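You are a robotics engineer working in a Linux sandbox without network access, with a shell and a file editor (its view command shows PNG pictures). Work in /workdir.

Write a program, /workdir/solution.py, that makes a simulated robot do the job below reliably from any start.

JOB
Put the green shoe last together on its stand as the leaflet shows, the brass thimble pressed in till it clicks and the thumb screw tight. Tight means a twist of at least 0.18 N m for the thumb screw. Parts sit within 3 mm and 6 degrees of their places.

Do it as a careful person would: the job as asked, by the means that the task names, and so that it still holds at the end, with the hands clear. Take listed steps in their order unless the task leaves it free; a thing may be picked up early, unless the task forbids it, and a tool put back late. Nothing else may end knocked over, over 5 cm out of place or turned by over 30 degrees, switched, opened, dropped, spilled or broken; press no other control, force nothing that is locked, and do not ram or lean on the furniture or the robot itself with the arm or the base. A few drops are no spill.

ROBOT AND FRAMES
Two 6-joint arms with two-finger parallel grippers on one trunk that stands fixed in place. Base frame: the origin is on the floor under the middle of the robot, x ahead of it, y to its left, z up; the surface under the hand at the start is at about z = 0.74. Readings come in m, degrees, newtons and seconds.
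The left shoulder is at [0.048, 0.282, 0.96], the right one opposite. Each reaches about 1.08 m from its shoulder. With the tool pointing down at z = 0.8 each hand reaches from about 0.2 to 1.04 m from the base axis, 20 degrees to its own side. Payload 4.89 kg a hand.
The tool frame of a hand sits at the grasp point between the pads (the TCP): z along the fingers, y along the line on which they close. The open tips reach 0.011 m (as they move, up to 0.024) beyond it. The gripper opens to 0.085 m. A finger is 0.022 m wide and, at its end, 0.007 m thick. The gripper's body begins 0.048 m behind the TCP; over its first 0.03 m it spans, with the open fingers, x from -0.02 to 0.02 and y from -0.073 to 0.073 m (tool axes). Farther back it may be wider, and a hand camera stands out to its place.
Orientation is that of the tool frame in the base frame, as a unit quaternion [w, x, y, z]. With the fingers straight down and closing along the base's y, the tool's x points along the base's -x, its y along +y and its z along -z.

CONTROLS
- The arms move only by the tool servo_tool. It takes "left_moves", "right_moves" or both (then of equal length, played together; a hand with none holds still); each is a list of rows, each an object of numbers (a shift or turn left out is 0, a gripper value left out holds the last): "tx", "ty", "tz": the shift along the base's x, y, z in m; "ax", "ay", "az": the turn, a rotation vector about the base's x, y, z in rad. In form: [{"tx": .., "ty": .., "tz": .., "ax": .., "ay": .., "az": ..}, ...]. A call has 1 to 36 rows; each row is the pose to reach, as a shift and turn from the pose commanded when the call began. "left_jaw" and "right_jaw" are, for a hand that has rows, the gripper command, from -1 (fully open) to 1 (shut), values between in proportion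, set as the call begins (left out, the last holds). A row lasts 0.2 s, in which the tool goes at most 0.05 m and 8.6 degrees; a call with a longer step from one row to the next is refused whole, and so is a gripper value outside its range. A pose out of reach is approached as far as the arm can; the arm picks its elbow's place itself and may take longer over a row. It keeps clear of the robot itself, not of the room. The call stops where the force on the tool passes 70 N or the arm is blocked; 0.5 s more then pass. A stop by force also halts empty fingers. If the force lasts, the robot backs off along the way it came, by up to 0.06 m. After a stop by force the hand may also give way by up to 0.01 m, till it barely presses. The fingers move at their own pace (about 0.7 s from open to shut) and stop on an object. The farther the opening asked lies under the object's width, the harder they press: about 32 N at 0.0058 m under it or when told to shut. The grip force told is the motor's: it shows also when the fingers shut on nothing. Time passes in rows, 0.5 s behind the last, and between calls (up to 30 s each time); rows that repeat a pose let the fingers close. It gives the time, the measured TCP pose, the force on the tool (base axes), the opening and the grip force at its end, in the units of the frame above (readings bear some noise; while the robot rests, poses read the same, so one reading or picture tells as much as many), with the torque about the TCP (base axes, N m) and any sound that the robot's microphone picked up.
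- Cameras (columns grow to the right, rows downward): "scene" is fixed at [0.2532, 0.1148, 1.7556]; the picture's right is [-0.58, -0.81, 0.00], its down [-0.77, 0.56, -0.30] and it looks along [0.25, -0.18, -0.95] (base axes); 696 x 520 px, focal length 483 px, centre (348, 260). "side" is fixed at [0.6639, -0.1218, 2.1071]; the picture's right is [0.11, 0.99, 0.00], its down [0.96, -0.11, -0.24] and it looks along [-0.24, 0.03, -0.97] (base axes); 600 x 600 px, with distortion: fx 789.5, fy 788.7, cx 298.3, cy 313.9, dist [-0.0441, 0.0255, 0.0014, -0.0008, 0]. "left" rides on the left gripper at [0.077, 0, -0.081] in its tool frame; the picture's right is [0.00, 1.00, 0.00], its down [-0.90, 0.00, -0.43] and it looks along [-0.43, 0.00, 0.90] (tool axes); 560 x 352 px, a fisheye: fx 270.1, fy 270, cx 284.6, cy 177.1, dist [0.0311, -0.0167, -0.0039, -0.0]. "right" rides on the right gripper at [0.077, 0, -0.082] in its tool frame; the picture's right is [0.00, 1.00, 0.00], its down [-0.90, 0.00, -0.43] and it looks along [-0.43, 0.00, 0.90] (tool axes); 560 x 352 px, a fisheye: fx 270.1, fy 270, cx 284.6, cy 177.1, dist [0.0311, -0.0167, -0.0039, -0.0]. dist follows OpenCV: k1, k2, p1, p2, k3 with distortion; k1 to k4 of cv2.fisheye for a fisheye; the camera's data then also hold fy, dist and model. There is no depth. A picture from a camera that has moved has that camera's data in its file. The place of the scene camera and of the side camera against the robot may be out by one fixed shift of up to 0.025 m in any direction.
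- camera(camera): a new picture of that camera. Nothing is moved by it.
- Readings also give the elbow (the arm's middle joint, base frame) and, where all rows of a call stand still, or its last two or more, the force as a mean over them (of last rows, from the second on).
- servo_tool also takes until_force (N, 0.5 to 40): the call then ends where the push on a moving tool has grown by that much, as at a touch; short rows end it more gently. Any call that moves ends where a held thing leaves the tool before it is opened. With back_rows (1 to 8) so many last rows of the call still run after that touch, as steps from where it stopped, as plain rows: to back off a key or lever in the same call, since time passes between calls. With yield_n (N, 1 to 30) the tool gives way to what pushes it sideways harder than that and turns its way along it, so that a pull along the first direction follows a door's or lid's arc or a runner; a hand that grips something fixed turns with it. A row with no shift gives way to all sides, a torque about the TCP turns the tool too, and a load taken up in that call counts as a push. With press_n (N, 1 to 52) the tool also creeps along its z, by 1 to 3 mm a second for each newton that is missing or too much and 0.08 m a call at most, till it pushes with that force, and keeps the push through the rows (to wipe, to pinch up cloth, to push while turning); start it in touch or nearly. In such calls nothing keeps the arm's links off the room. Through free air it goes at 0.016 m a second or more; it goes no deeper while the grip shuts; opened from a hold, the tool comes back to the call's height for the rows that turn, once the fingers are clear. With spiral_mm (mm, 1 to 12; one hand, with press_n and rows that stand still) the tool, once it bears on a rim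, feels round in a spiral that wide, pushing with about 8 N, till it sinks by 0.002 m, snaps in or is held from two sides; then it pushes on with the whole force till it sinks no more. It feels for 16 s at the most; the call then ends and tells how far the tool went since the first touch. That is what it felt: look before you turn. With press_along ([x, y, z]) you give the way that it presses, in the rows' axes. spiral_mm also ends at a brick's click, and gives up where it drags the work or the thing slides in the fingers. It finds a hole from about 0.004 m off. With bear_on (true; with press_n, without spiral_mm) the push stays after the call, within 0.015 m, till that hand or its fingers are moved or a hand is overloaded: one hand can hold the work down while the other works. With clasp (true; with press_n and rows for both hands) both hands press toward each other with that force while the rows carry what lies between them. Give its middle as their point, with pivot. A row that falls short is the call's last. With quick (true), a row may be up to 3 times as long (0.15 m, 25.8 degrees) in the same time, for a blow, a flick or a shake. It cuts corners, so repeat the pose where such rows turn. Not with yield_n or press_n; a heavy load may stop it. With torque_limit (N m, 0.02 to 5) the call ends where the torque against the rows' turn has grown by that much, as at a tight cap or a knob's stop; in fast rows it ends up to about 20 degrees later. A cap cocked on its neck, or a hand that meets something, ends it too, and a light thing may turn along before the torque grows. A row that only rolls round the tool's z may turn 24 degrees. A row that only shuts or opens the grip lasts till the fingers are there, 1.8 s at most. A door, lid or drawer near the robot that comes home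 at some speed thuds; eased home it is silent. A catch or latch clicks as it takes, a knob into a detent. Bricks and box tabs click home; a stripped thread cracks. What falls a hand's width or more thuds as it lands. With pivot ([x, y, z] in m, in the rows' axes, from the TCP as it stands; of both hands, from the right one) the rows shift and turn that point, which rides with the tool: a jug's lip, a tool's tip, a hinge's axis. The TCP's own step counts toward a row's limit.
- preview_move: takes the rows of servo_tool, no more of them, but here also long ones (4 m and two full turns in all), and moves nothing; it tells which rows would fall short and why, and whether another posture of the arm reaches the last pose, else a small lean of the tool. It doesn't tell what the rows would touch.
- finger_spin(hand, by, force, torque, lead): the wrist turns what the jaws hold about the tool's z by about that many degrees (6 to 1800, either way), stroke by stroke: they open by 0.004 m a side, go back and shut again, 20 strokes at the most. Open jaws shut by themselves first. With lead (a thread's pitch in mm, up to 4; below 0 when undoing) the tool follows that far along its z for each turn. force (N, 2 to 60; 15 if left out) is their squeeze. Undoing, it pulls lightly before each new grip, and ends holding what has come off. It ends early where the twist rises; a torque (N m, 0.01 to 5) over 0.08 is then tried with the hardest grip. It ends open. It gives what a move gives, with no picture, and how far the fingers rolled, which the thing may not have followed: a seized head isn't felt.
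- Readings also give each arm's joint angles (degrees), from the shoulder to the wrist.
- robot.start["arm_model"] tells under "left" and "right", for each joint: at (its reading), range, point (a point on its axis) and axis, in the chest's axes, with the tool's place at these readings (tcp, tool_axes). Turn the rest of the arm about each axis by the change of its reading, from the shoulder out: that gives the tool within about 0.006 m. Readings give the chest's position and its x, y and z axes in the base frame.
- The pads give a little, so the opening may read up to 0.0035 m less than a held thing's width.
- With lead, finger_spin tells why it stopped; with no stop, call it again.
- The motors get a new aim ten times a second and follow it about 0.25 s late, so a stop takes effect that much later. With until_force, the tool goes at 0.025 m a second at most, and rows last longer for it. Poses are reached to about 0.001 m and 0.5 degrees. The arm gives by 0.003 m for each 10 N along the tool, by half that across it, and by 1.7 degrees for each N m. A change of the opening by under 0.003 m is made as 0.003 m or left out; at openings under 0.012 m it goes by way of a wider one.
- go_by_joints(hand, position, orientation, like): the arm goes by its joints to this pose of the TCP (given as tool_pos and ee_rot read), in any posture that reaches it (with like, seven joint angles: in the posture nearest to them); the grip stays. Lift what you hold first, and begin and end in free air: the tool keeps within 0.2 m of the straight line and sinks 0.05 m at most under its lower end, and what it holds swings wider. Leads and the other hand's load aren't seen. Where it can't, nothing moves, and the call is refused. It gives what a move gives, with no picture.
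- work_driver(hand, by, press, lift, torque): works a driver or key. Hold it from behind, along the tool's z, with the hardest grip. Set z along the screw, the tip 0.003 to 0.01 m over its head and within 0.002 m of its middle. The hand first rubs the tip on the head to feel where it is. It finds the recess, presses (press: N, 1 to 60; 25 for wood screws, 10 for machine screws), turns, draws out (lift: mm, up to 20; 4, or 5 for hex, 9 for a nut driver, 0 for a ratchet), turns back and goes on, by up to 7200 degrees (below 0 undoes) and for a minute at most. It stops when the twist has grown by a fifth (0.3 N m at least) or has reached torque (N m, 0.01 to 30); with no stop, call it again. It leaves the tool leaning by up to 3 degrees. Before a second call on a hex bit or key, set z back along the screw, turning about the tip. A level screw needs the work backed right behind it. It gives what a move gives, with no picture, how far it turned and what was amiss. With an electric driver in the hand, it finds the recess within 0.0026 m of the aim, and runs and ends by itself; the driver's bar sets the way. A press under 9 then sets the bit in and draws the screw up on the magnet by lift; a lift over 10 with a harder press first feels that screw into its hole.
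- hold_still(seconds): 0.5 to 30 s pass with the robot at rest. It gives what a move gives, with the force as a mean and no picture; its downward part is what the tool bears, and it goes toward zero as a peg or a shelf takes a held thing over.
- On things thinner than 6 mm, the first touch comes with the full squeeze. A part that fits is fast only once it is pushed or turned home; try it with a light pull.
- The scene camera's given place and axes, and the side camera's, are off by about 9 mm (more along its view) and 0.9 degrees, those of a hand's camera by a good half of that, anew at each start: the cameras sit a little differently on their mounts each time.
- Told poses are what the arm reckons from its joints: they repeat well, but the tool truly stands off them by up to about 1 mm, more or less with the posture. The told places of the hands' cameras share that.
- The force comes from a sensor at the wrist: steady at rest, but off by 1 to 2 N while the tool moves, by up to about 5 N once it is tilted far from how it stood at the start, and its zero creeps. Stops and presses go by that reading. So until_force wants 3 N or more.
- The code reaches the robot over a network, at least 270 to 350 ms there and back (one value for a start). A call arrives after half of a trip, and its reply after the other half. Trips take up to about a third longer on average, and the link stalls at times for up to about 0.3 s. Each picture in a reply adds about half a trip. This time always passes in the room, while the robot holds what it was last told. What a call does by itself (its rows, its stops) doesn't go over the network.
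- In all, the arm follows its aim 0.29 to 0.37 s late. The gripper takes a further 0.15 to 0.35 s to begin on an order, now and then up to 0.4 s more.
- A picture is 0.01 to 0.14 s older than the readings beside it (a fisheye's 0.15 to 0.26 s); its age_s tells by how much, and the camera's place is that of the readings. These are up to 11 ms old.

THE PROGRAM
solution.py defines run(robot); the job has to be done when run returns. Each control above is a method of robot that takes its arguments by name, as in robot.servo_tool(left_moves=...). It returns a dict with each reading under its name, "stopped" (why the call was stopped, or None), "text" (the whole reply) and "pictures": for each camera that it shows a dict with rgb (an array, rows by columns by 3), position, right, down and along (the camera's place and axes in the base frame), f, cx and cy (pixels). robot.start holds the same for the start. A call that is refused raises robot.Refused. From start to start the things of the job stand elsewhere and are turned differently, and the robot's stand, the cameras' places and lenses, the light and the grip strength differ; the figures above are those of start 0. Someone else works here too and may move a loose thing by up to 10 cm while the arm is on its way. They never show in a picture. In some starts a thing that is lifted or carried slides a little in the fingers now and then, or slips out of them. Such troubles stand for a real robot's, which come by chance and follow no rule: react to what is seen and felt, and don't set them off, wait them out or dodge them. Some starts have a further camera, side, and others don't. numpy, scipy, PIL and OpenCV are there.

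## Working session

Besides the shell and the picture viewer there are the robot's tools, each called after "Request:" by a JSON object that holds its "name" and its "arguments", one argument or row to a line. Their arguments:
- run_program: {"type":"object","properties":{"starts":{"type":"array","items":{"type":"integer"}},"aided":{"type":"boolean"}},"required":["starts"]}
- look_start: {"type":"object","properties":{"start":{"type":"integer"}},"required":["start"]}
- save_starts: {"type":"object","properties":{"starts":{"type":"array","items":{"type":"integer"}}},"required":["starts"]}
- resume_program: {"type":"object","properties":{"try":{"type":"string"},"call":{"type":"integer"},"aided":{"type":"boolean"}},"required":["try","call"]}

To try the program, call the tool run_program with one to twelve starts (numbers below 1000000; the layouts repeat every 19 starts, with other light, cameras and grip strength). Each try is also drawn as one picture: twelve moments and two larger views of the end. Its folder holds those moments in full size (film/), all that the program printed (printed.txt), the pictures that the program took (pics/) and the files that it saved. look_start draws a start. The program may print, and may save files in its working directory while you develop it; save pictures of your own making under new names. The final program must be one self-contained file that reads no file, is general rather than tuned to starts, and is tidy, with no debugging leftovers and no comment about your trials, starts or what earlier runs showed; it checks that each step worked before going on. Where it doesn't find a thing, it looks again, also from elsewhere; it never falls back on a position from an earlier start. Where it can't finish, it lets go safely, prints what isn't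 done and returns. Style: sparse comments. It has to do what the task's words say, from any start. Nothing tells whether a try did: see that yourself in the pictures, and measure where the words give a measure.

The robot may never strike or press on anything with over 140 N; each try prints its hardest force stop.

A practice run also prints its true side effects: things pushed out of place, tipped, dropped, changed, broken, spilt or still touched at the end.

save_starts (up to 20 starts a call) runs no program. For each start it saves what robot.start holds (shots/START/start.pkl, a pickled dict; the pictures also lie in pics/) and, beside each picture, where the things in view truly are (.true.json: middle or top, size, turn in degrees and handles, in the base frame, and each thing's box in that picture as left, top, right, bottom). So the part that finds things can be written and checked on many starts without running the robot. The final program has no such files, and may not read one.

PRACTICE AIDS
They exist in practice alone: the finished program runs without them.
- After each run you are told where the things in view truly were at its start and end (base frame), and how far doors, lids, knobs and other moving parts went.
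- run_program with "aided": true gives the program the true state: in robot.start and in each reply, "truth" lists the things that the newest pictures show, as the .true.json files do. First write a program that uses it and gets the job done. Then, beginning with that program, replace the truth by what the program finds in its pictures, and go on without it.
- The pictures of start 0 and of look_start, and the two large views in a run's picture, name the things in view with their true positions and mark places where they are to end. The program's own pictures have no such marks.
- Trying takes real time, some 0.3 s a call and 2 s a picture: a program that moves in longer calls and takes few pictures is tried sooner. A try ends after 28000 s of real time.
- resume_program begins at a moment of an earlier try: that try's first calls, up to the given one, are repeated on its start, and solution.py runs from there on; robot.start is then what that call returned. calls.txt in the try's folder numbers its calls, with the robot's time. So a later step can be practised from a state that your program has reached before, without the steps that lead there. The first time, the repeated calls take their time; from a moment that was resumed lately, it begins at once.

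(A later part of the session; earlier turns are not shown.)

```bash
cd /workdir/dev && cat src/c_vision.py src/d_astray.py
```

```text
# ---------------------------------------------------------------- vision

class Camera:
    """What is learnt about the hand camera during the job."""

    def __init__(self):
        self.mount = np.eye(4)
        self.table_colour = np.ones(3, np.float32)


class View:
    def __init__(self, camera, picture, hand, gap, stand):
        u, _, vt = np.linalg.svd(np.c_[picture["right"], picture["down"], picture["along"]])
        self.camera, self.hand, self.gap, self.stand = camera, hand, gap, stand
        self.earlier = None     # the first view from the same place
        self.told = frame(picture["position"], u @ vt)
        self.rgb = np.asarray(picture["rgb"])
        self.focal = np.array([picture["f"], picture["fy"]])
        self.centre = np.array([picture["cx"], picture["cy"]])
        self.lens = np.r_[np.array(picture["dist"])[3::-1], 1]

    @property
    def pose(self):
        return self.told @ self.camera.mount

    def project(self, points):
        local = carry(inv(self.pose), points)
        radius = np.hypot(local[..., 0], local[..., 1]) + 1e-12
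        angle = np.minimum(np.arctan2(radius, local[..., 2]), 1.4)
        return local[..., :2] * (angle * np.polyval(self.lens, angle ** 2) / radius)[..., None] * self.focal + self.centre

    def cover(self, pieces, grow=0):
        return fill(map(self.project, pieces), self.rgb.shape[:2], grow)

    @cached_property
    def usable(self):
        """Pixels inside the lens's circle that the hand doesn't hide."""
        rows, columns = np.indices(self.rgb.shape[:2])
        inside = np.hypot(columns - self.centre[0], rows - self.centre[1]) < 0.98 * self.focal[0]
        palm = box((-0.02, 0.016), (-0.025, 0.025), (-0.078, -0.052))
        hidden = self.cover(carry(self.hand, [*finger_boxes(self.gap), palm]), 2)
        return cv2.erode((inside & ~hidden).astype(np.uint8), np.ones((7, 7)), borderValue=0).astype(np.float32)

    @cached_property
    def channels(self):
        """Colour measures that are near 0 on the table, in light and in shade."""
        red, green, blue = np.moveaxis(self.rgb / self.camera.table_colour, 2, 0)
        light = (red + green + blue) / 3
        cool = (blue - 0.6 * red - 0.4 * green) / (light + 0.4)
        greenness = (green - 0.7 * red - 0.3 * blue) / (light + 0.4)
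        steel = np.clip(cool, -0.03, 0.2)
        around = cv2.medianBlur(np.uint8(1000 * cv2.blur(steel, (5, 5)) + 30.5), 91) / np.float32(1000) - 0.03
        return {"light": np.log(light + 0.15), "dark": -light, "green": greenness, "cool": cool,
                "hue": np.log((blue + 0.03) / (red + 0.03)),
                "brass": (np.minimum(red, green) - blue) / (light + 0.4),
                "steel": steel - np.clip(around, -0.01, 0.03) - np.maximum(greenness - 0.1, 0),
                "slate": cool / (light + 0.3) - np.maximum(greenness - 0.05, 0)}

    def smooth(self, channel):
        return cv2.GaussianBlur(self.channels[channel], (0, 0), 1.0)

    def bare(self, without=None):
        """From 0 to 1, how much each pixel looks like the table, or belongs to the one thing that is left out."""
        like = np.clip(2 - np.hypot(self.smooth("cool") / 0.03, self.smooth("green") / 0.025), 0, 1)
        if without:
            like[self.cover(carry(without[1], without[0].pieces), 4)] = 1
        return like

    def likeness(self, colour):
        """From 0 to 1, how much each pixel looks like that colour."""
        return self.steel if colour == "steel" else ramp(self.smooth(colour), *COLOUR_RANGE[colour])

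    @cached_property
    def steel(self):
        """The screw is bluer than the table, though not in bulk as the wall is, and less blue than the stand."""
        stand = carry(self.stand, STAND.pieces)
        like = ramp(self.smooth("steel"), *COLOUR_RANGE["steel"]) * ~self.cover(stand, 3)
        size = round(0.017 * self.focal[0] / max(self.pose[2, 3] - TABLE_Z, 0.1))
        patches = np.uint8(cv2.GaussianBlur(like, (0, 0), 2) > 0.25)
        like *= 1 - (cv2.dilate(cv2.erode(patches, disc(size)), disc(2 * size)) & cv2.dilate(patches, disc(2)))
        hue = self.smooth("hue")
        slab = cv2.erode(np.uint8(self.cover(stand[:, 1::2]) & (self.smooth("green") < 0.05)), disc(2)) * self.usable > 0
        if slab.any():
            paler = ramp(np.median(hue[slab]) - hue, 0.035, 0.07) * (hue > 0.02) * slab
            like += cv2.morphologyEx(paler, cv2.MORPH_OPEN, disc(2))
        return like * ~self.cover(carry(self.stand, STAND_PINS), 2)

    @cached_property
    def changed(self):
        """Pixels that differ from the first view from the same place."""
        now, then = (np.log(cv2.GaussianBlur(np.float32(view.rgb), (0, 0), 0.8) + 25) for view in (self, self.earlier))
        now -= np.median(now - then, (0, 1))
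        change = np.maximum(now - cv2.dilate(then, disc(2)), cv2.erode(then, disc(2)) - now).max(2)
        return cv2.dilate(cv2.medianBlur(change, 5), disc(3)) > 0.07

    def overhead(self, image, grid):
        """The image on a grid of points, and where it is known."""
        u, v = np.moveaxis(self.project(grid).astype(np.float32), 2, 0)
        return cv2.remap(image, u, v, cv2.INTER_LINEAR), cv2.remap(self.usable, u, v, cv2.INTER_NEAREST)


COLOUR_RANGE = {"green": (0.06, 0.16), "brass": (0.2, 0.35), "steel": (0.015, 0.075), "slate": (0.04, 0.1)}
EDGE_STRENGTH = {"green": 0.012, "brass": 0.025, "steel": 0.007, "slate": 0.008, "dark": 0.015}


def ramp(values, low, high):
    return np.clip((values - low) / (high - low), 0, 1)


def fill(polygons, size, grow=0):
    mask = np.zeros(size, np.uint8)
    for points in polygons:
        cv2.fillConvexPoly(mask, cv2.convexHull(np.round(points * 16).astype(np.int32)), 1, shift=4)
    return cv2.dilate(mask, disc(grow)) > 0


def disc(radius):
    return cv2.getStructuringElement(cv2.MORPH_ELLIPSE, (2 * radius + 1,) * 2)


def sample(image, pixels):
    return map_coordinates(image, [pixels[..., 1], pixels[..., 0]], order=1, mode="nearest")


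def plane_grid(centre, half, pitch):
    x, y = np.meshgrid(*(np.arange(-h, h + pitch / 2, pitch) for h in np.broadcast_to(half, 2)), indexing="ij")
    return np.stack([x, y, 0 * x], 2) + centre


def mirror_face(shape, pose, eye):
    """The flat face of the screw's head that the eye sees, and what stands before it. It looks like the table."""
    if shape is not SCREW:
        return [], []
    *shaft, head = carry(pose, shape.pieces)
    return ([head[20:]], []) if (eye - head[10]) @ pose[:3, 2] > 0 else ([head[:20]], shaft)


def sweep(shape, views, centre, radius):
    """Poses of a resting shape near centre, each with its overlap with the shape's colour, best first."""
    extent = norm(carry(shape.rest, shape.pieces), axis=2).max()
    pitch = extent / 24
    margin = round(0.018 / pitch) + 1
    half = 36 + margin
    grid = plane_grid(centre, radius + half * pitch, pitch)
    maps = [view.overhead(view.likeness(shape.colour), grid) for view in views]

    def cast(pieces, eye):
        shadows = (eye + (piece - eye) * (centre[2] - eye[2]) / np.minimum(piece[:, 2:] - eye[2], -0.01) for piece in pieces)
        return fill([(shadow - centre)[:, 1::-1] / pitch + half for shadow in shadows], (2 * half + 1,) * 2)

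    def total(image, mask):
        return cv2.matchTemplate(image, np.float32(mask), cv2.TM_CCORR)

    matches = []
    for yaw in range(0, 360, 10):
        pose, shared, either = shape.resting(centre, yaw), 0, 1
        for view, (like, known) in zip(views, maps):
            eye = view.pose[:3, 3]
            face, front = mirror_face(shape, pose, eye)
            inside = cast(carry(pose, shape.pieces), eye) & ~cast(face, eye) | cast(front, eye)
            ring = cv2.dilate(np.uint8(inside), disc(margin)) - cv2.dilate(np.uint8(inside), disc(1))
            shared += total(like * known, inside)
            either += np.maximum(total(known, inside), 0.7 * inside.sum()) + total(like * known, ring)
        score = shared / either
        i, j = np.unravel_index(score.argmax(), score.shape)
        matches.append((score[i, j], shape.resting(grid[i + half, j + half], yaw)))
    scores = np.array([score for score, _ in matches])
    peaks = (scores >= np.roll(scores, 1)) & (scores >= np.roll(scores, -1))
    return [matches[k] for k in np.argsort(-scores) if peaks[k]]


def outline(view, shape, pose, beside=()):
    """Points of the shape on its visible outline, with the outward normals in the picture."""
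    placed = carry(pose, shape.pieces)
    points, normals = [], []
    for piece, corners in zip(shape.pieces, view.project(placed)):
        a = cv2.convexHull(corners.astype(np.float32), returnPoints=False)[:, 0]
        for i, j in zip(a, np.roll(a, -1)):
            step = corners[j] - corners[i]
            length = np.hypot(*step)
            count = max(1, round(length / 3)) if length > 1 else 0
            points += [piece[i] + (piece[j] - piece[i]) * (k + 0.5) / count for k in range(count)]
            normals += [(step[1] / length, -step[0] / length)] * count if count else []
    points, normals = np.reshape(points, (-1, 3)), np.reshape(normals, (-1, 2))
    pixels = view.project(carry(pose, points))
    covered = view.cover(placed)
    for other, other_pose in beside:
        covered |= view.cover(carry(other_pose, other.pieces), 3)
    for face in mirror_face(shape, pose, view.pose[:3, 3])[0]:
        covered |= view.cover([face], 3)
    keep = (sample(covered.astype(np.float32), pixels + 2 * normals) < 0.3) & (sample(view.usable, pixels) > 0.9)
    if shape.unsure:
        keep &= ~np.all((points / MM > shape.unsure[0]) & (points / MM < shape.unsure[1]), axis=1)
    return points[keep], normals[keep]


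def hole_rims(view, shape, pose, beside=()):
    hidden = any(other is PLUGS.get(shape) for other, _ in beside) or -view.pose[:3, 2] @ pose[:3, 2] < 0.3
    points = np.reshape([circle(radius, centre) for radius, centre in shape.holes if not hidden], (-1, 20, 3))
    pixels = view.project(carry(pose, points))
    step = np.roll(pixels, -1, 1) - np.roll(pixels, 1, 1)
    normals = step[..., ::-1] * (1, -1) / norm(step, axis=2, keepdims=True)
    normals *= np.sign(np.sum(normals * (pixels - pixels.mean(1, keepdims=True)), 2, keepdims=True))
    keep = sample(view.usable, pixels) > 0.9
    return points[keep], normals[keep]


def strongest(image, pixels, normals, window, order):
    """Along each normal, the place and strength of the best falling edge (order 1) or bright line (order 2)."""
    offsets = np.arange(-window - 3, window + 3.01, 0.5)
    line = pixels[:, None] + normals[:, None] * offsets[:, None]
    across = (normals[:, ::-1] * (-1, 1))[:, None]
    profile = sum(sample(image, line + side * across) for side in (-1.2, 0, 1.2)) / 3
    response = -2 * gaussian_filter1d(profile, 2, axis=1, order=order)[:, 5:-5]
    rows, best = np.arange(len(pixels)), response[:, 1:-1].argmax(1) + 1
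    before, peak, after = (response[rows, best + k] for k in (-1, 0, 1))
    fine = (before - after) / (2 * (before - 2 * peak + after) - 1e-9)
    found = pixels + normals * (offsets[5:-5][best] + 0.5 * np.clip(fine, -1, 1))[:, None]
    return found, peak * (np.abs(fine) <= 0.5)


def fit(shape, views, pose, spread, pivot=None, windows=(8, 5, 3, 2, 2), beside=()):
    """Refines a pose on the outline and hole rims. spread: expected error in mm and degrees about the pivot.

    Returns the pose and the share of the outline and rims that lies on an edge.
    """
    pivot = frame(carry(pose, shape.pieces.mean((0, 1)))) if pivot is None else pivot
    spread = np.array(spread) * np.repeat([MM, DEG], 3)

    def moved(x):
        return pivot @ nudge(x * spread) @ inv(pivot) @ pose

    def misses(x, marks):
        now = moved(x)
        return np.concatenate([np.sum((view.project(carry(now, points)) - found) * normals, 1)
                               for view, points, normals, found in marks])

    x = np.zeros(6)
    for window in windows:
        marks, totals, now = [], [], moved(x)
        for view in views:
            for source, colour in ((outline, shape.colour), (hole_rims, "dark")):
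                points, normals = source(view, shape, now, beside)
                found, strength = strongest(view.channels[colour], view.project(carry(now, points)), normals, window, 1)
                good = strength > EDGE_STRENGTH[colour]
                marks.append((view, points[good], normals[good], found[good]))
                totals.append(len(points))
        trust = np.repeat([0.5, 2] * len(views), [len(mark[1]) for mark in marks])
        for _ in range(3):
            miss = misses(x, marks)
            slope = np.array([(misses(x + 1e-3 * unit, marks) - miss) * 1e3 for unit in np.eye(6)])
            weight = trust / (1 + (miss / (0.3 * window)) ** 2)
            x = x - np.linalg.solve(slope * weight @ slope.T + np.eye(6), slope * weight @ miss + x)
    return moved(x), trust @ (np.abs(misses(x, marks)) < 1) / max(np.dot([0.5, 2] * len(views), totals), 15)


def refit(shape, views, pose, spread, pivot=None, beside=()):
    """Like fit, for a shape that may have moved much."""
    fits = [fit(shape, views, pose, spread, pivot, (*wide, 5, 3, 2, 2), beside) for wide in ((), (14, 8), (26, 14, 8))]
    return max(fits, key=lambda found: found[1])


ON_TOP = (10, 10, 0.5, 0.3, 0.3, 10)


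def locate(shape, views, centre, radius):
    """Finds a resting shape near centre. Returns its pose and how sure that is, from 0 to 1."""
    matches = sweep(shape, views, centre, radius)
    if norm(shape.spot(matches[0][1]) - centre) > 0.02:
        matches = sweep(shape, views, shape.spot(matches[0][1]), 0.02)
    fits = [(*fit(shape, views, pose, ON_TOP), score) for score, pose in matches[:4] if score > matches[0][0] - 0.2]
    pose, share, score = max(fits or [(matches[0][1], 0, 0)], key=lambda f: f[1] + f[2])
    return pose, min(share, score)


def fit_white_line(views, stand, calibrate=False, windows=(10, 6, 4, 3, 2, 2)):
    """Refines the stand's pose, and if asked the camera's mount, on the stand's white line."""
    camera, (points, tangents) = views[0].camera, white_line()
    mount = camera.mount
    spread = np.r_[[20 * MM] * 2, 0.5 * MM, [0.2 * DEG] * 2, 10 * DEG, [8 * MM] * 3, [1 * DEG] * 3][:12 if calibrate else 6]

    def placed(x):
        if calibrate:
            camera.mount = mount @ nudge((x * spread)[6:])
        return stand @ nudge((x * spread)[:6])

    def misses(x):
        now = carry(placed(x), points)
        return np.concatenate([np.sum((view.project(now[good]) - found) * normals, 1)
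                               for view, good, normals, found in marks] + [0.3 * x])

    x = np.zeros(len(spread))
    for window in windows:
        marks, total, now = [], 0, placed(x)
        for view in views:
            pixels = view.project(carry(now, points))
            step = view.project(carry(now, points + MM * tangents)) - pixels
            normals = step[:, ::-1] * (1, -1) / norm(step, axis=1, keepdims=True)
            found, strength = strongest(view.channels["light"], pixels, normals, window, 2)
            seen = sample(view.usable, pixels) > 0.9
            good = seen & (strength > 0.02)
            marks.append((view, good, normals[good], found[good]))
            total += seen.sum()
        x = least_squares(misses, x, loss="cauchy", f_scale=0.2 * window, max_nfev=12).x
    share = np.sum(np.abs(misses(x)[:-len(x)]) < 0.7) / max(total, 60)
    return placed(x), share


def candidates(shape, views, region, count):
    """Places in the region that have the shape's colour from all sides and bare table around them."""
    centre, half = region
    pitch = 0.003
    grid = plane_grid(np.r_[centre, TABLE_Z + 0.008], half, pitch)
    like, bare = overhead_mean(views, lambda view: view.likeness(shape.colour), grid), overhead_mean(views, View.bare, grid)
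    size = norm(carry(shape.rest, shape.pieces)[..., :2], axis=2).max() / pitch
    like = like ** 2
    score = cv2.GaussianBlur(like, (0, 0), size / 3) - 0.8 * cv2.GaussianBlur(like, (0, 0), size)
    score *= cv2.GaussianBlur(bare, (0, 0), size + 3) > 0.2
    peaks = np.argwhere((score >= cv2.dilate(score, disc(int(size / 2)))) & (score > 0.02))
    return [on_table(grid[i, j]) for i, j in sorted(peaks, key=lambda p: -score[tuple(p)])[:count]]


def overhead_mean(views, image, grid):
    """An image of each view on the grid, with most weight on the views that look straight down on each point."""
    total, weights = 0, 1e-6
    for view in views:
        like, known = view.overhead(image(view), grid)
        rays = view.pose[:3, 3] - grid
        weight = known * (rays[..., 2] / norm(rays, axis=2)) ** 8
        total, weights = total + weight * like, weights + weight
    return (total / weights).astype(np.float32)


def bare_table(views, grid, without=None):
    """Where on the grid some view sees the table's top, or the one thing that is left out."""
    bare = np.max([np.prod(view.overhead(view.bare(without), grid), 0) for view in views], 0)
    return cv2.medianBlur(np.uint8(bare > 0.5), 3)


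def on_grid(values, grid):
    """The values as a function of points."""
    pitch = grid[1, 0, 0] - grid[0, 0, 0]
    return lambda points: sample(values, (points - grid[0, 0])[..., 1::-1] / pitch)


def table_grid(pitch):
    return plane_grid(on_table(WORK_AREA[0]), WORK_AREA[1], pitch)


def table_edges(views):
    """The x of the table's front edge and the y of its right end, where the wall stands."""
    grid = table_grid(0.004)
    bare, xs, ys = bare_table(views, grid), grid[:, 0, 0], grid[0, :, 1]
    shares = bare[:, np.abs(ys + 0.18) < 0.38].mean(1), bare[np.abs(xs - 0.52) < 0.16].mean(0)
    return [at[np.argmax(np.gradient(share) * (at < limit))] for share, at, limit in zip(shares, (xs, ys), (0.35, -0.5))]


def room_map(views, without, front):
    """Distance from points of the table to the nearest thing on it."""
    grid = table_grid(0.004)
    free = (overhead_mean(views, lambda view: view.bare(without), grid) > 0.7) | (grid[..., 0] < front + 0.012)
    return on_grid(0.004 * cv2.distanceTransform(cv2.medianBlur(np.uint8(free), 3), cv2.DIST_L2, 5), grid)


def leaflet_map(views, stand):
    """How far points lie behind the face of a leaflet: these are the wide things that reach to the table's back."""
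    grid = table_grid(0.004)
    things = (cv2.morphologyEx(bare_table(views, grid), cv2.MORPH_OPEN, disc(1)) == 0) & (grid[..., 0] > stand[0, 3] + 0.07)
    _, labels = cv2.connectedComponents(np.uint8(things))
    border = np.r_[labels[-1], labels[grid[:, 0, 0] > stand[0, 3] + 0.17, -1]]
    foot = grey_closing(np.where(things & np.isin(labels, border), grid[..., 0], 1).min(0), 30)
    return lambda at: at[..., 0] - np.interp(at[..., 1], grid[0, :, 1], foot) - LEAFLET_LEAN * (at[..., 2] - TABLE_Z)


def best_views(views, point, count):
    seeing = [view for view in views if sample(view.usable, view.project(point[None]))[0] > 0.9]
    return sorted(seeing, key=lambda view: norm(view.pose[:2, 3] - point[:2]))[:count]


def bare_around(shape, views, pose):
    """Share of bare table around a shape, in the view that shows most of it."""
    shares = []
    for view in views:
        pieces, size = carry(pose, shape.pieces), 0.012 * view.focal[0] / norm((view.pose - pose)[:3, 3])
        ring = view.cover(pieces, round(1.4 * size)) & ~view.cover(pieces, round(0.4 * size)) & (view.usable > 0)
        shares.append(view.bare()[ring].sum() / max(ring.sum(), 50))
    return max(shares)


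def search(shape, views, region):
    """Poses at which the shape may rest in the region, the likeliest first."""
    found = []
    for place in candidates(shape, views, region, 16 if shape is SCREW else 6):
        near = best_views(views, place, 3)
        if near:
            score, pose = sweep(shape, near, place, 0.05 if shape is STAND else 0.025)[0]
            found.append((score * (bare_around(shape, near, pose) if shape is SCREW else 1), pose))
    return [(score, pose) for score, pose in sorted(found, key=lambda f: -f[0]) if score > 0.1]


def table_colour(views, region):
    """The commonest hue in the region, at its usual brightness."""
    grid = plane_grid(on_table(region[0]), region[1], 0.004)
    seen = [view.overhead(cv2.blur(view.rgb.astype(np.float32), (3, 3)), grid) for view in views]
    colours = np.concatenate([rgb[known > 0] for rgb, known in seen]) + 1
    hues = np.log(colours[:, ::2] / colours[:, 1:2])
    counts, *edges = np.histogram2d(*hues.T, bins=100, range=[(-1, 1)] * 2)
    peak = np.unravel_index(cv2.GaussianBlur(counts, (0, 0), 1).argmax(), counts.shape)
    near = norm(hues - [edge[k] + 0.01 for edge, k in zip(edges, peak)], axis=1) < 0.06
    return (np.exp(np.insert(np.median(hues[near], 0), 1, 0)) * np.median(colours[near, 1])).astype(np.float32)




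# ---------------------------------------------------------------- things that lie anyhow

def unexplained(view, shape, beside, moved=False):
    """Pixels of the shape's colour that belong to none of the things beside it, and are new if it has moved."""
    fresh = (view.likeness(shape.colour) > 0.5) & (view.usable > 0)
    if moved:
        fresh &= view.changed
    for other, pose in beside:
        if other.colour == shape.colour:
            fresh &= ~view.cover(carry(pose, other.pieces), 3)
    return cv2.morphologyEx(np.uint8(fresh), cv2.MORPH_OPEN, disc(1))


def stray_points(shape, views, near, spread, beside, moved=False):
    """Points about near that most views show in the shape's colour, the likeliest first."""
    pitch, size = 0.004, np.ptp(shape.skin, axis=0).min()
    masks, layers = [np.float32(unexplained(view, shape, beside, moved)) for view in views], []
    heights = TABLE_Z + np.arange(0.01, 0.11, 0.008)
    for z in heights:
        grid = plane_grid((*near[:2], z), 2 * spread, pitch)
        like, known = np.sum([view.overhead(mask, grid) for view, mask in zip(views, masks)], 0)
        layers.append(cv2.GaussianBlur((like / np.maximum(known, 3)) ** 2, (0, 0), size / pitch / 3))
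    score = np.max(layers, 0) / (1 + np.sum((grid - near)[..., :2] ** 2, 2) / spread ** 2)
    peaks = np.argwhere((score >= cv2.dilate(score, disc(8))) & (score > 0.003))
    return [np.r_[grid[i, j, :2], heights[np.argmax(layers, 0)[i, j]]] for i, j in sorted(peaks, key=lambda p: -score[tuple(p)])]


def agreement(shape, views, pose):
    """How well the shape covers the patch of its colour, in the three views that show it best."""
    pieces, shares = carry(pose, shape.pieces), []
    for view in views:
        like, (face, front) = view.likeness(shape.colour) * view.usable, mirror_face(shape, pose, view.pose[:3, 3])
        inside = view.cover(pieces) & ~view.cover(face) | view.cover(front)
        ring = view.cover(pieces, 12) & ~view.cover(pieces, 1)
        shares.append(like[inside].sum() / (inside.sum() + like[ring].sum() + 1))
    return np.mean(sorted(shares)[-3:])


def locate_stray(shape, views, centre, beside, hints):
    """Finds a shape in any attitude near centre by climbing from many trial poses. Returns the pose and how sure it is."""
    random = np.random.default_rng(0)
    points, clues = shape.skin[:130] - shape.middle, []
    for view in views:
        inside = cv2.morphologyEx(np.uint8(view.likeness(shape.colour) > 0.5), cv2.MORPH_CLOSE, disc(4))
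        outside = np.minimum(cv2.distanceTransform(np.uint8((inside == 0) & (view.usable > 0)), cv2.DIST_L2, 3), 15)
        _, blobs = cv2.connectedComponents(unexplained(view, shape, beside))
        pixels = np.argwhere((blobs > 0) & (cv2.erode(inside, disc(1)) == 0))[:, ::-1]
        apart = norm(pixels - view.project(centre), axis=1) * norm(view.pose[:3, 3] - centre) / view.focal[0]
        labels = blobs[pixels[:, 1], pixels[:, 0]]
        size = norm(points, axis=1).max()
        pixels = pixels[np.isin(labels, labels[apart < 0.9 * size]) & (apart < 1.5 * size)]
        clues.append((view, outside, np.float32(random.permutation(pixels)[:24])))

    def cost(turns, shifts):
        placed = np.einsum("nij,pj->npi", turns.as_matrix(), points) + shifts[:, None]
        total = np.maximum(TABLE_Z - placed[..., 2].min(1), 0) / MM
        for view, outside, marks in clues:
            pixels = np.float32(view.project(placed))
            total += 3 * cv2.remap(outside, pixels[..., 0], pixels[..., 1], cv2.INTER_LINEAR).mean(1)
            squares = (marks ** 2).sum(1) - 2 * pixels @ marks.T + (pixels ** 2).sum(2)[..., None]
            total += np.sqrt(squares.min(1).clip(4, 400)).sum(1) / 24
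        return total

    turns = Rotation.from_quat(random.normal(size=(900, 4)))
    shifts = np.tile(centre, (900, 1))
    for count, rounds, shake in ((900, 8, 8), (300, 14, 5), (100, 25, 3), (40, 40, 1.5)):
        costs = cost(turns, shifts)
        best = np.argsort(costs)[:count]
        turns, shifts, costs = turns[best], shifts[best], costs[best]
        for _ in range(rounds):
            step = random.normal(size=(count, 6)) * shake * np.repeat([0.7 * MM, 1.6 * DEG], 3)
            trial = cost(Rotation.from_rotvec(step[:, 3:]) * turns, shifts + step[:, :3])
            step[trial >= costs] = 0
            turns, shifts, costs = Rotation.from_rotvec(step[:, 3:]) * turns, shifts + step[:, :3], np.minimum(costs, trial)

    starts = list(hints)
    for k in np.argsort(costs):
        pose = frame(shifts[k], turns[k].as_matrix()) @ frame(-shape.middle)
        if len(starts) < 8 and all(norm(difference(pose, other)[3:]) > 15 * DEG for other in starts):
            starts.append(pose)
    fits = [fit(shape, views, pose, (4, 4, 4, 8, 8, 8), None, (8, 6, 4, 3, 2, 2), beside) for pose in starts]
    costs = cost(Rotation.from_matrix([pose[:3, :3] for pose, _ in fits]), np.array([carry(pose, shape.middle) for pose, _ in fits]))
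    return fits[np.argmax([share - 0.03 * loss for (_, share), loss in zip(fits, costs)])]


def identify(shape, views, point, seat, beside):
    """The pose of a stray thing near the point, which may be its seat, and how sure that is."""
    centre = next((at for at in stray_points(shape, views, point, 0.04, beside) if norm(at - point) < 0.04), point)
    off_seat = centre - carry(seat, shape.middle)
    if shape in (THIMBLE, SCREW) and norm(off_seat[:2]) < 0.006 and off_seat[2] > 0:
        return seat, 1.0
    pose, sure = locate_stray(shape, views, centre, beside, [seat] if norm(off_seat) < 0.03 else [])
    if shape is not SCREW:
        return pose, sure
    # The screw mirrors too much for its outline to decide, so the ways in which it can rest compete by their overlap.
    tops = [TABLE_Z, TABLE_Z + STAND_HEIGHT] if off_stand(views[0].stand, point) < 0.005 else [TABLE_Z]
    poses = [(form, sweep(form, views, np.r_[point[:2], z], 0.025)[0][1]) for form in (SCREW, UPENDED) for z in tops]
    return max(((pose, agreement(form, views, pose)) for form, pose in [(SCREW, pose), *poses]), key=lambda find: find[1])
```

```bash
cd /workdir/dev && cat src/e_grasp.py src/f_arm.py
```

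```text
# ---------------------------------------------------------------- grasps that put a thing right

# Lines along which a green part can be pinched: a point in mm, an axis and the drawback.
PINCHES = {FOREPART: [((4, -14, 18), 0, 15), ((-1, 29, 11), 0, 0)],
           HEEL: [((0, -64, 22), 0, 0), ((0, -70, 47), 1, 4), ((0, -62, 30), 2, 8)],
           INSTEP: [((4, -12, 41), 0, 0), ((3, -2, 39), 1, 4)]}
# Attitudes in which a green part stays: its upward axis, by how many degrees that may be missed, and the drawback.
STANCES = {FOREPART: [(UP, 65, 0)], HEEL: [(UP, 42, 0), ((0.98, 0, -0.21), 40, 70), ((-0.98, 0, -0.21), 40, 70)],
           INSTEP: [(UP, 52, 0), ((0, 1, 0), 16, 70)]}
WRIST, WRIST_ROOM = np.array([0, 0, -0.242]), 0.18
BACK = frame((0, 0, -0.055))


def hand_points(gap):
    """Points on the fingers, the gripper's body, its camera and the wrist."""
    tip, side = reach(gap), gap / 2
    half = np.r_[box(np.linspace(-0.011, 0.011, 5), (side, side + 0.008), (tip, tip - 0.009)),
                 box((-0.011, 0, 0.011), (side, side + 0.016), (tip - 0.02, tip - 0.03)),
                 box((-0.02, 0, 0.02), (side + 0.002, side + 0.03), (tip - 0.04,)),
                 box((-0.02, 0.02), (0.02, 0.045 + 0.66 * side), (-0.05, -0.075)),
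                 box((-0.04, 0.04), (0.01, 0.05), (-0.09, -0.14, -0.2)),
                 box((0.06, 0.1), (0.025,), (-0.075, -0.11))]
    return np.r_[half, half * (1, -1, 1)]


def height_map(shape, pose, views, stand, beside, leaflet):
    """Height of whatever surrounds the shape; unknown things count as tall as the parts block, unless it lies on them."""
    pitch, low = 0.0015, carry(pose, shape.skin)[:, 2].min()
    grid = plane_grid(shape.spot(pose), 0.2, pitch)
    slab = off_stand(stand, grid)
    aloft = low > TABLE_Z + 0.008 and off_stand(stand, shape.spot(pose)) > 0
    bare = bare_table(views, grid, (shape, pose))
    before_edge = np.maximum.accumulate(bare.mean(1))[:, None] < 0.2
    heights = np.where(bare | before_edge | (slab < 0.008), TABLE_Z, low if aloft else BLOCK_Z)
    heights[slab < 0] = stand[2, 3]
    heights = np.maximum(heights, TABLE_Z + leaflet(grid) / LEAFLET_LEAN)
    points = np.concatenate([*carry(stand, STAND_PINS), *(carry(place, other.body) for other, place in beside)])
    cells = np.round((points - grid[0, 0])[:, :2] / pitch).astype(int).clip(0, len(grid) - 1)
    np.maximum.at(heights, tuple(cells.T), points[:, 2])
    heights = grey_closing(np.float32(heights), 6)
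    return [on_grid(cv2.dilate(heights, disc(margin)), grid) for margin in (1, 3, 6)]


def crowding(hand, width, heights):
    """Drawback of a grasp for touching what surrounds the thing, or for coming near it."""
    points = carry(hand, np.r_[hand_points(width), hand_points(min(width + 0.011, 0.085))])
    hits = np.array([np.maximum(height(points) + 0.001 - points[:, 2], 0) for height in heights]) / MM
    return np.dot((20, 3, 1), np.sqrt(hits.clip(0, 10).sum(1)))


def pinches(shape, pose):
    """Point, closing direction and drawback of each way to pinch the shape."""
    if shape in PINCHES:
        return [(carry(pose, np.array(point) * MM), pose[:3, axis], drawback) for point, axis, drawback in PINCHES[shape]]
    head, yaw = carry(pose, shape.pieces[-1].mean(0)), heading(pose[:3, 2])
    ways = [(head, turn, abs(turn) / 4) for turn in (0, -20, 20, -40, 40)]
    ways += [(carry(pose, -0.015 * UP), 0, 12), (carry(pose, shape.middle), 90, 15 if shape is THIMBLE else 40)]
    return [(point, about("z", yaw + turn)[:3, 1], drawback) for point, turn, drawback in ways]


class Laying:
    """The attitudes in which the hand can put things down in a lane."""

    def __init__(self, lane, has_room):
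        self.lane, hands = lane, []
        for yaw, pitch, roll in box(range(-135, 136, 15), range(-55, 41, 5), range(-30, 31, 10)):
            hand = tool(lane[:3, 3], yaw, pitch) @ about("x", roll)
            lean = -hand[:3, 2] @ lane[:3, :3]
            upright, along = lean[2] > np.cos(15 * DEG), lean[2] > 0.55 and abs(heading(lean)) < 35
            if (upright or along) and abs(wrist_turn(hand)) < 150 and has_room(raised(hand, 0.03) @ BACK):
                hands.append(hand[:3, :3])
        self.hands = np.array(hands)
        self.tilts = np.arccos(np.clip(-self.hands[:, 2, 2], -1, 1)) / DEG

    def best(self, shape, grip, gap):
        """The hand pose that lays the held shape as it should lie, or a step nearer to that, and its drawback."""
        wanted, misses = (self.lane @ shape.rest)[:3, 2], []
        for axis, margin, drawback in STANCES.get(shape, [(UP, 180, 0)]):
            off = np.arccos(np.clip(wanted @ self.hands @ grip[:3, :3] @ axis, -1, 1)) / DEG
            misses.append(drawback + off + 200 * (off > margin))
        low = (self.hands[:, 2] @ carry(grip, shape.skin[:80]).T).min(1)
        fall = np.maximum(low + 0.001 - (self.hands[:, 2] @ hand_points(gap).T).min(1), 0)
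        drawback = np.min(misses, 0) + 0.2 * self.tilts + 3 * fall / MM
        k = drawback.argmin()
        spot = carry(self.lane, (0.03 * (shape in PINCHES), 0, 0)) - self.hands[k] @ carry(grip, shape.middle)
        return frame((*spot[:2], TABLE_Z - low[k] + fall[k]), self.hands[k]), drawback[k]


def grasps(shape, pose, heights, laying):
    """Drawback, hand pose and width of the grasps from which the shape can be laid as it should lie, best first."""
    body, found = carry(pose, shape.body), []
    for point, axis, drawback in pinches(shape, pose):
        if abs(axis[2]) > 0.65:
            continue
        for sign, pitch, depth, shift in box((1, -1), range(-45, 46, 15), (0.004, 0.007, 0.01), (0, -0.007, 0.007)):
            tips = (level(point, heading(sign * axis) - 90) @ about("x", np.arcsin(sign * axis[2]) / DEG)
                    @ about("y", 180 - pitch) @ frame((shift, 0, depth)))
            local = carry(inv(tips), body)
            across = local[(np.abs(local[:, 0]) < 0.013) & (local[:, 2] < 0.002), 1]
            width = np.ptp(across)
            if width > 0.082 or local[np.abs(local[:, 0]) < 0.022, 2].min() < -0.044 - reach(width):
                continue
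            hand = tips @ frame((0, across.min() + width / 2, -reach(width)))
            if abs(wrist_turn(hand)) > 140:
                continue
            tilt = np.arccos(np.clip(-hand[2, 2], -1, 1)) / DEG
            found.append((drawback + crowding(hand, width, heights) + 0.3 * tilt + (abs(shift) - depth) / MM, hand, width))
    found = [(cost + laying.best(shape, inv(hand) @ pose, width)[1], hand, width) for cost, hand, width in found]
    return sorted(found, key=lambda f: f[0])

# ---------------------------------------------------------------- the arm

class Trouble(Exception):
    """A step didn't work out."""


class OutOfReach(Trouble):
    """The hand ended short of its aim."""


class Arm:
    def __init__(self, robot, side):
        self.robot, self.side, self.reply = robot, side, robot.start

    def reading(self, name):
        return self.reply[f"{self.side}_{name}"]

    @property
    def pose(self):
        return frame(self.reading("tool_pos"), Rotation.from_quat(np.roll(self.reading("ee_rot"), -1)).as_matrix())

    @property
    def gap(self):
        return self.reading("finger_gap")

    @property
    def empty(self):
        return self.gap < 0.002 or "left the tool" in (self.reply["stopped"] or "")

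    def path(self, start, end, step=0.04, turn=7.5):
        """Even steps from start to end, turning the way that the wrist has room for."""
        yaws = [bearing(pose) + wrist_turn(pose) for pose in (start, end)]
        first, last = (about("z", -yaw) @ frame(rotation=pose[:3, :3]) for yaw, pose in zip(yaws, (start, end)))
        lean, shift = difference(last, first)[3:], (end - start)[:3, 3]
        count = int(max(norm(shift) / step, norm((yaws[1] - yaws[0]) * UP + lean / DEG) / turn)) + 1
        return [level(start[:3, 3] + share * shift, yaws[0] + share * (yaws[1] - yaws[0]))
                @ nudge(np.r_[0, 0, 0, share * lean]) @ first for share in np.arange(1, count + 1) / count]

    def through(self, corners, step):
        return [pose for start, end in zip(corners, corners[1:]) for pose in self.path(start, end, step)]

    def rows(self, poses):
        steps = np.array([difference(pose, self.pose) for pose in poses])
        for last, turn in zip(steps[:, 3:], steps[1:, 3:]):
            if norm(turn - last) > np.pi:
                turn *= 1 - 2 * np.pi / norm(turn)
        return {f"{self.side}_moves": [dict(zip(("tx", "ty", "tz", "ax", "ay", "az"), step)) for step in steps.tolist()]}

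    def follow(self, poses, gap=None, **options):
        """Plays the poses; True if nothing stopped the hand."""
        if gap is not None:
            options[f"{self.side}_jaw"] = float(np.clip(1 - 2 * gap / 0.085, -1, 1))
        while poses:
            count = 1
            while count < min(len(poses), 36) and norm(difference(poses[count], self.pose)[3:]) < 130 * DEG:
                count += 1
            self.reply = self.robot.servo_tool(**self.rows(poses[:count]), **options)
            if self.reply["stopped"]:
                return False
            poses = poses[count:]
            if poses:
                poses = self.path(self.pose, poses[0], 0.048, 8.4)[:-1] + poses
        return True

    def move(self, *targets, gap=None, step=0.04):
        """A move through free air."""
        for aims in (targets, targets[-1:]):
            if not self.follow(self.through([self.pose, *aims], step) + [aims[-1]] * 2, gap):
                raise Trouble(f"the hand was stopped: {self.reply['stopped']}")
            miss = difference(aims[-1], self.pose)
            if norm(miss[:3]) < 0.003 and norm(miss[3:]) < 2 * DEG:
                return
        raise OutOfReach("the hand can't reach its aim")

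    def settle(self, target):
        """Takes out what is left of the error after a move."""
        self.move(target, step=0.01)
        for _ in range(2):
            if norm(difference(target, self.pose)[:3]) > 0.25 * MM:
                self.move(target)

    def feel(self, target, force=6, step=0.004):
        """A guarded move; True if it ended at a touch."""
        return not self.follow(self.path(self.pose, target, step, 2) + [target], until_force=force)

    def jaws(self, gap):
        self.follow([self.pose] * 6, gap)

    def press(self, force, rows=6, **options):
        self.follow([self.pose] * rows, press_n=force, press_along=[0, 0, -1], **options)

    def can_reach(self, *targets):
        rows = self.rows([*self.path(self.pose, targets[0], 0.2, 45), *targets[1:]])
        return "short" not in self.robot.preview_move(**rows)["text"]
```

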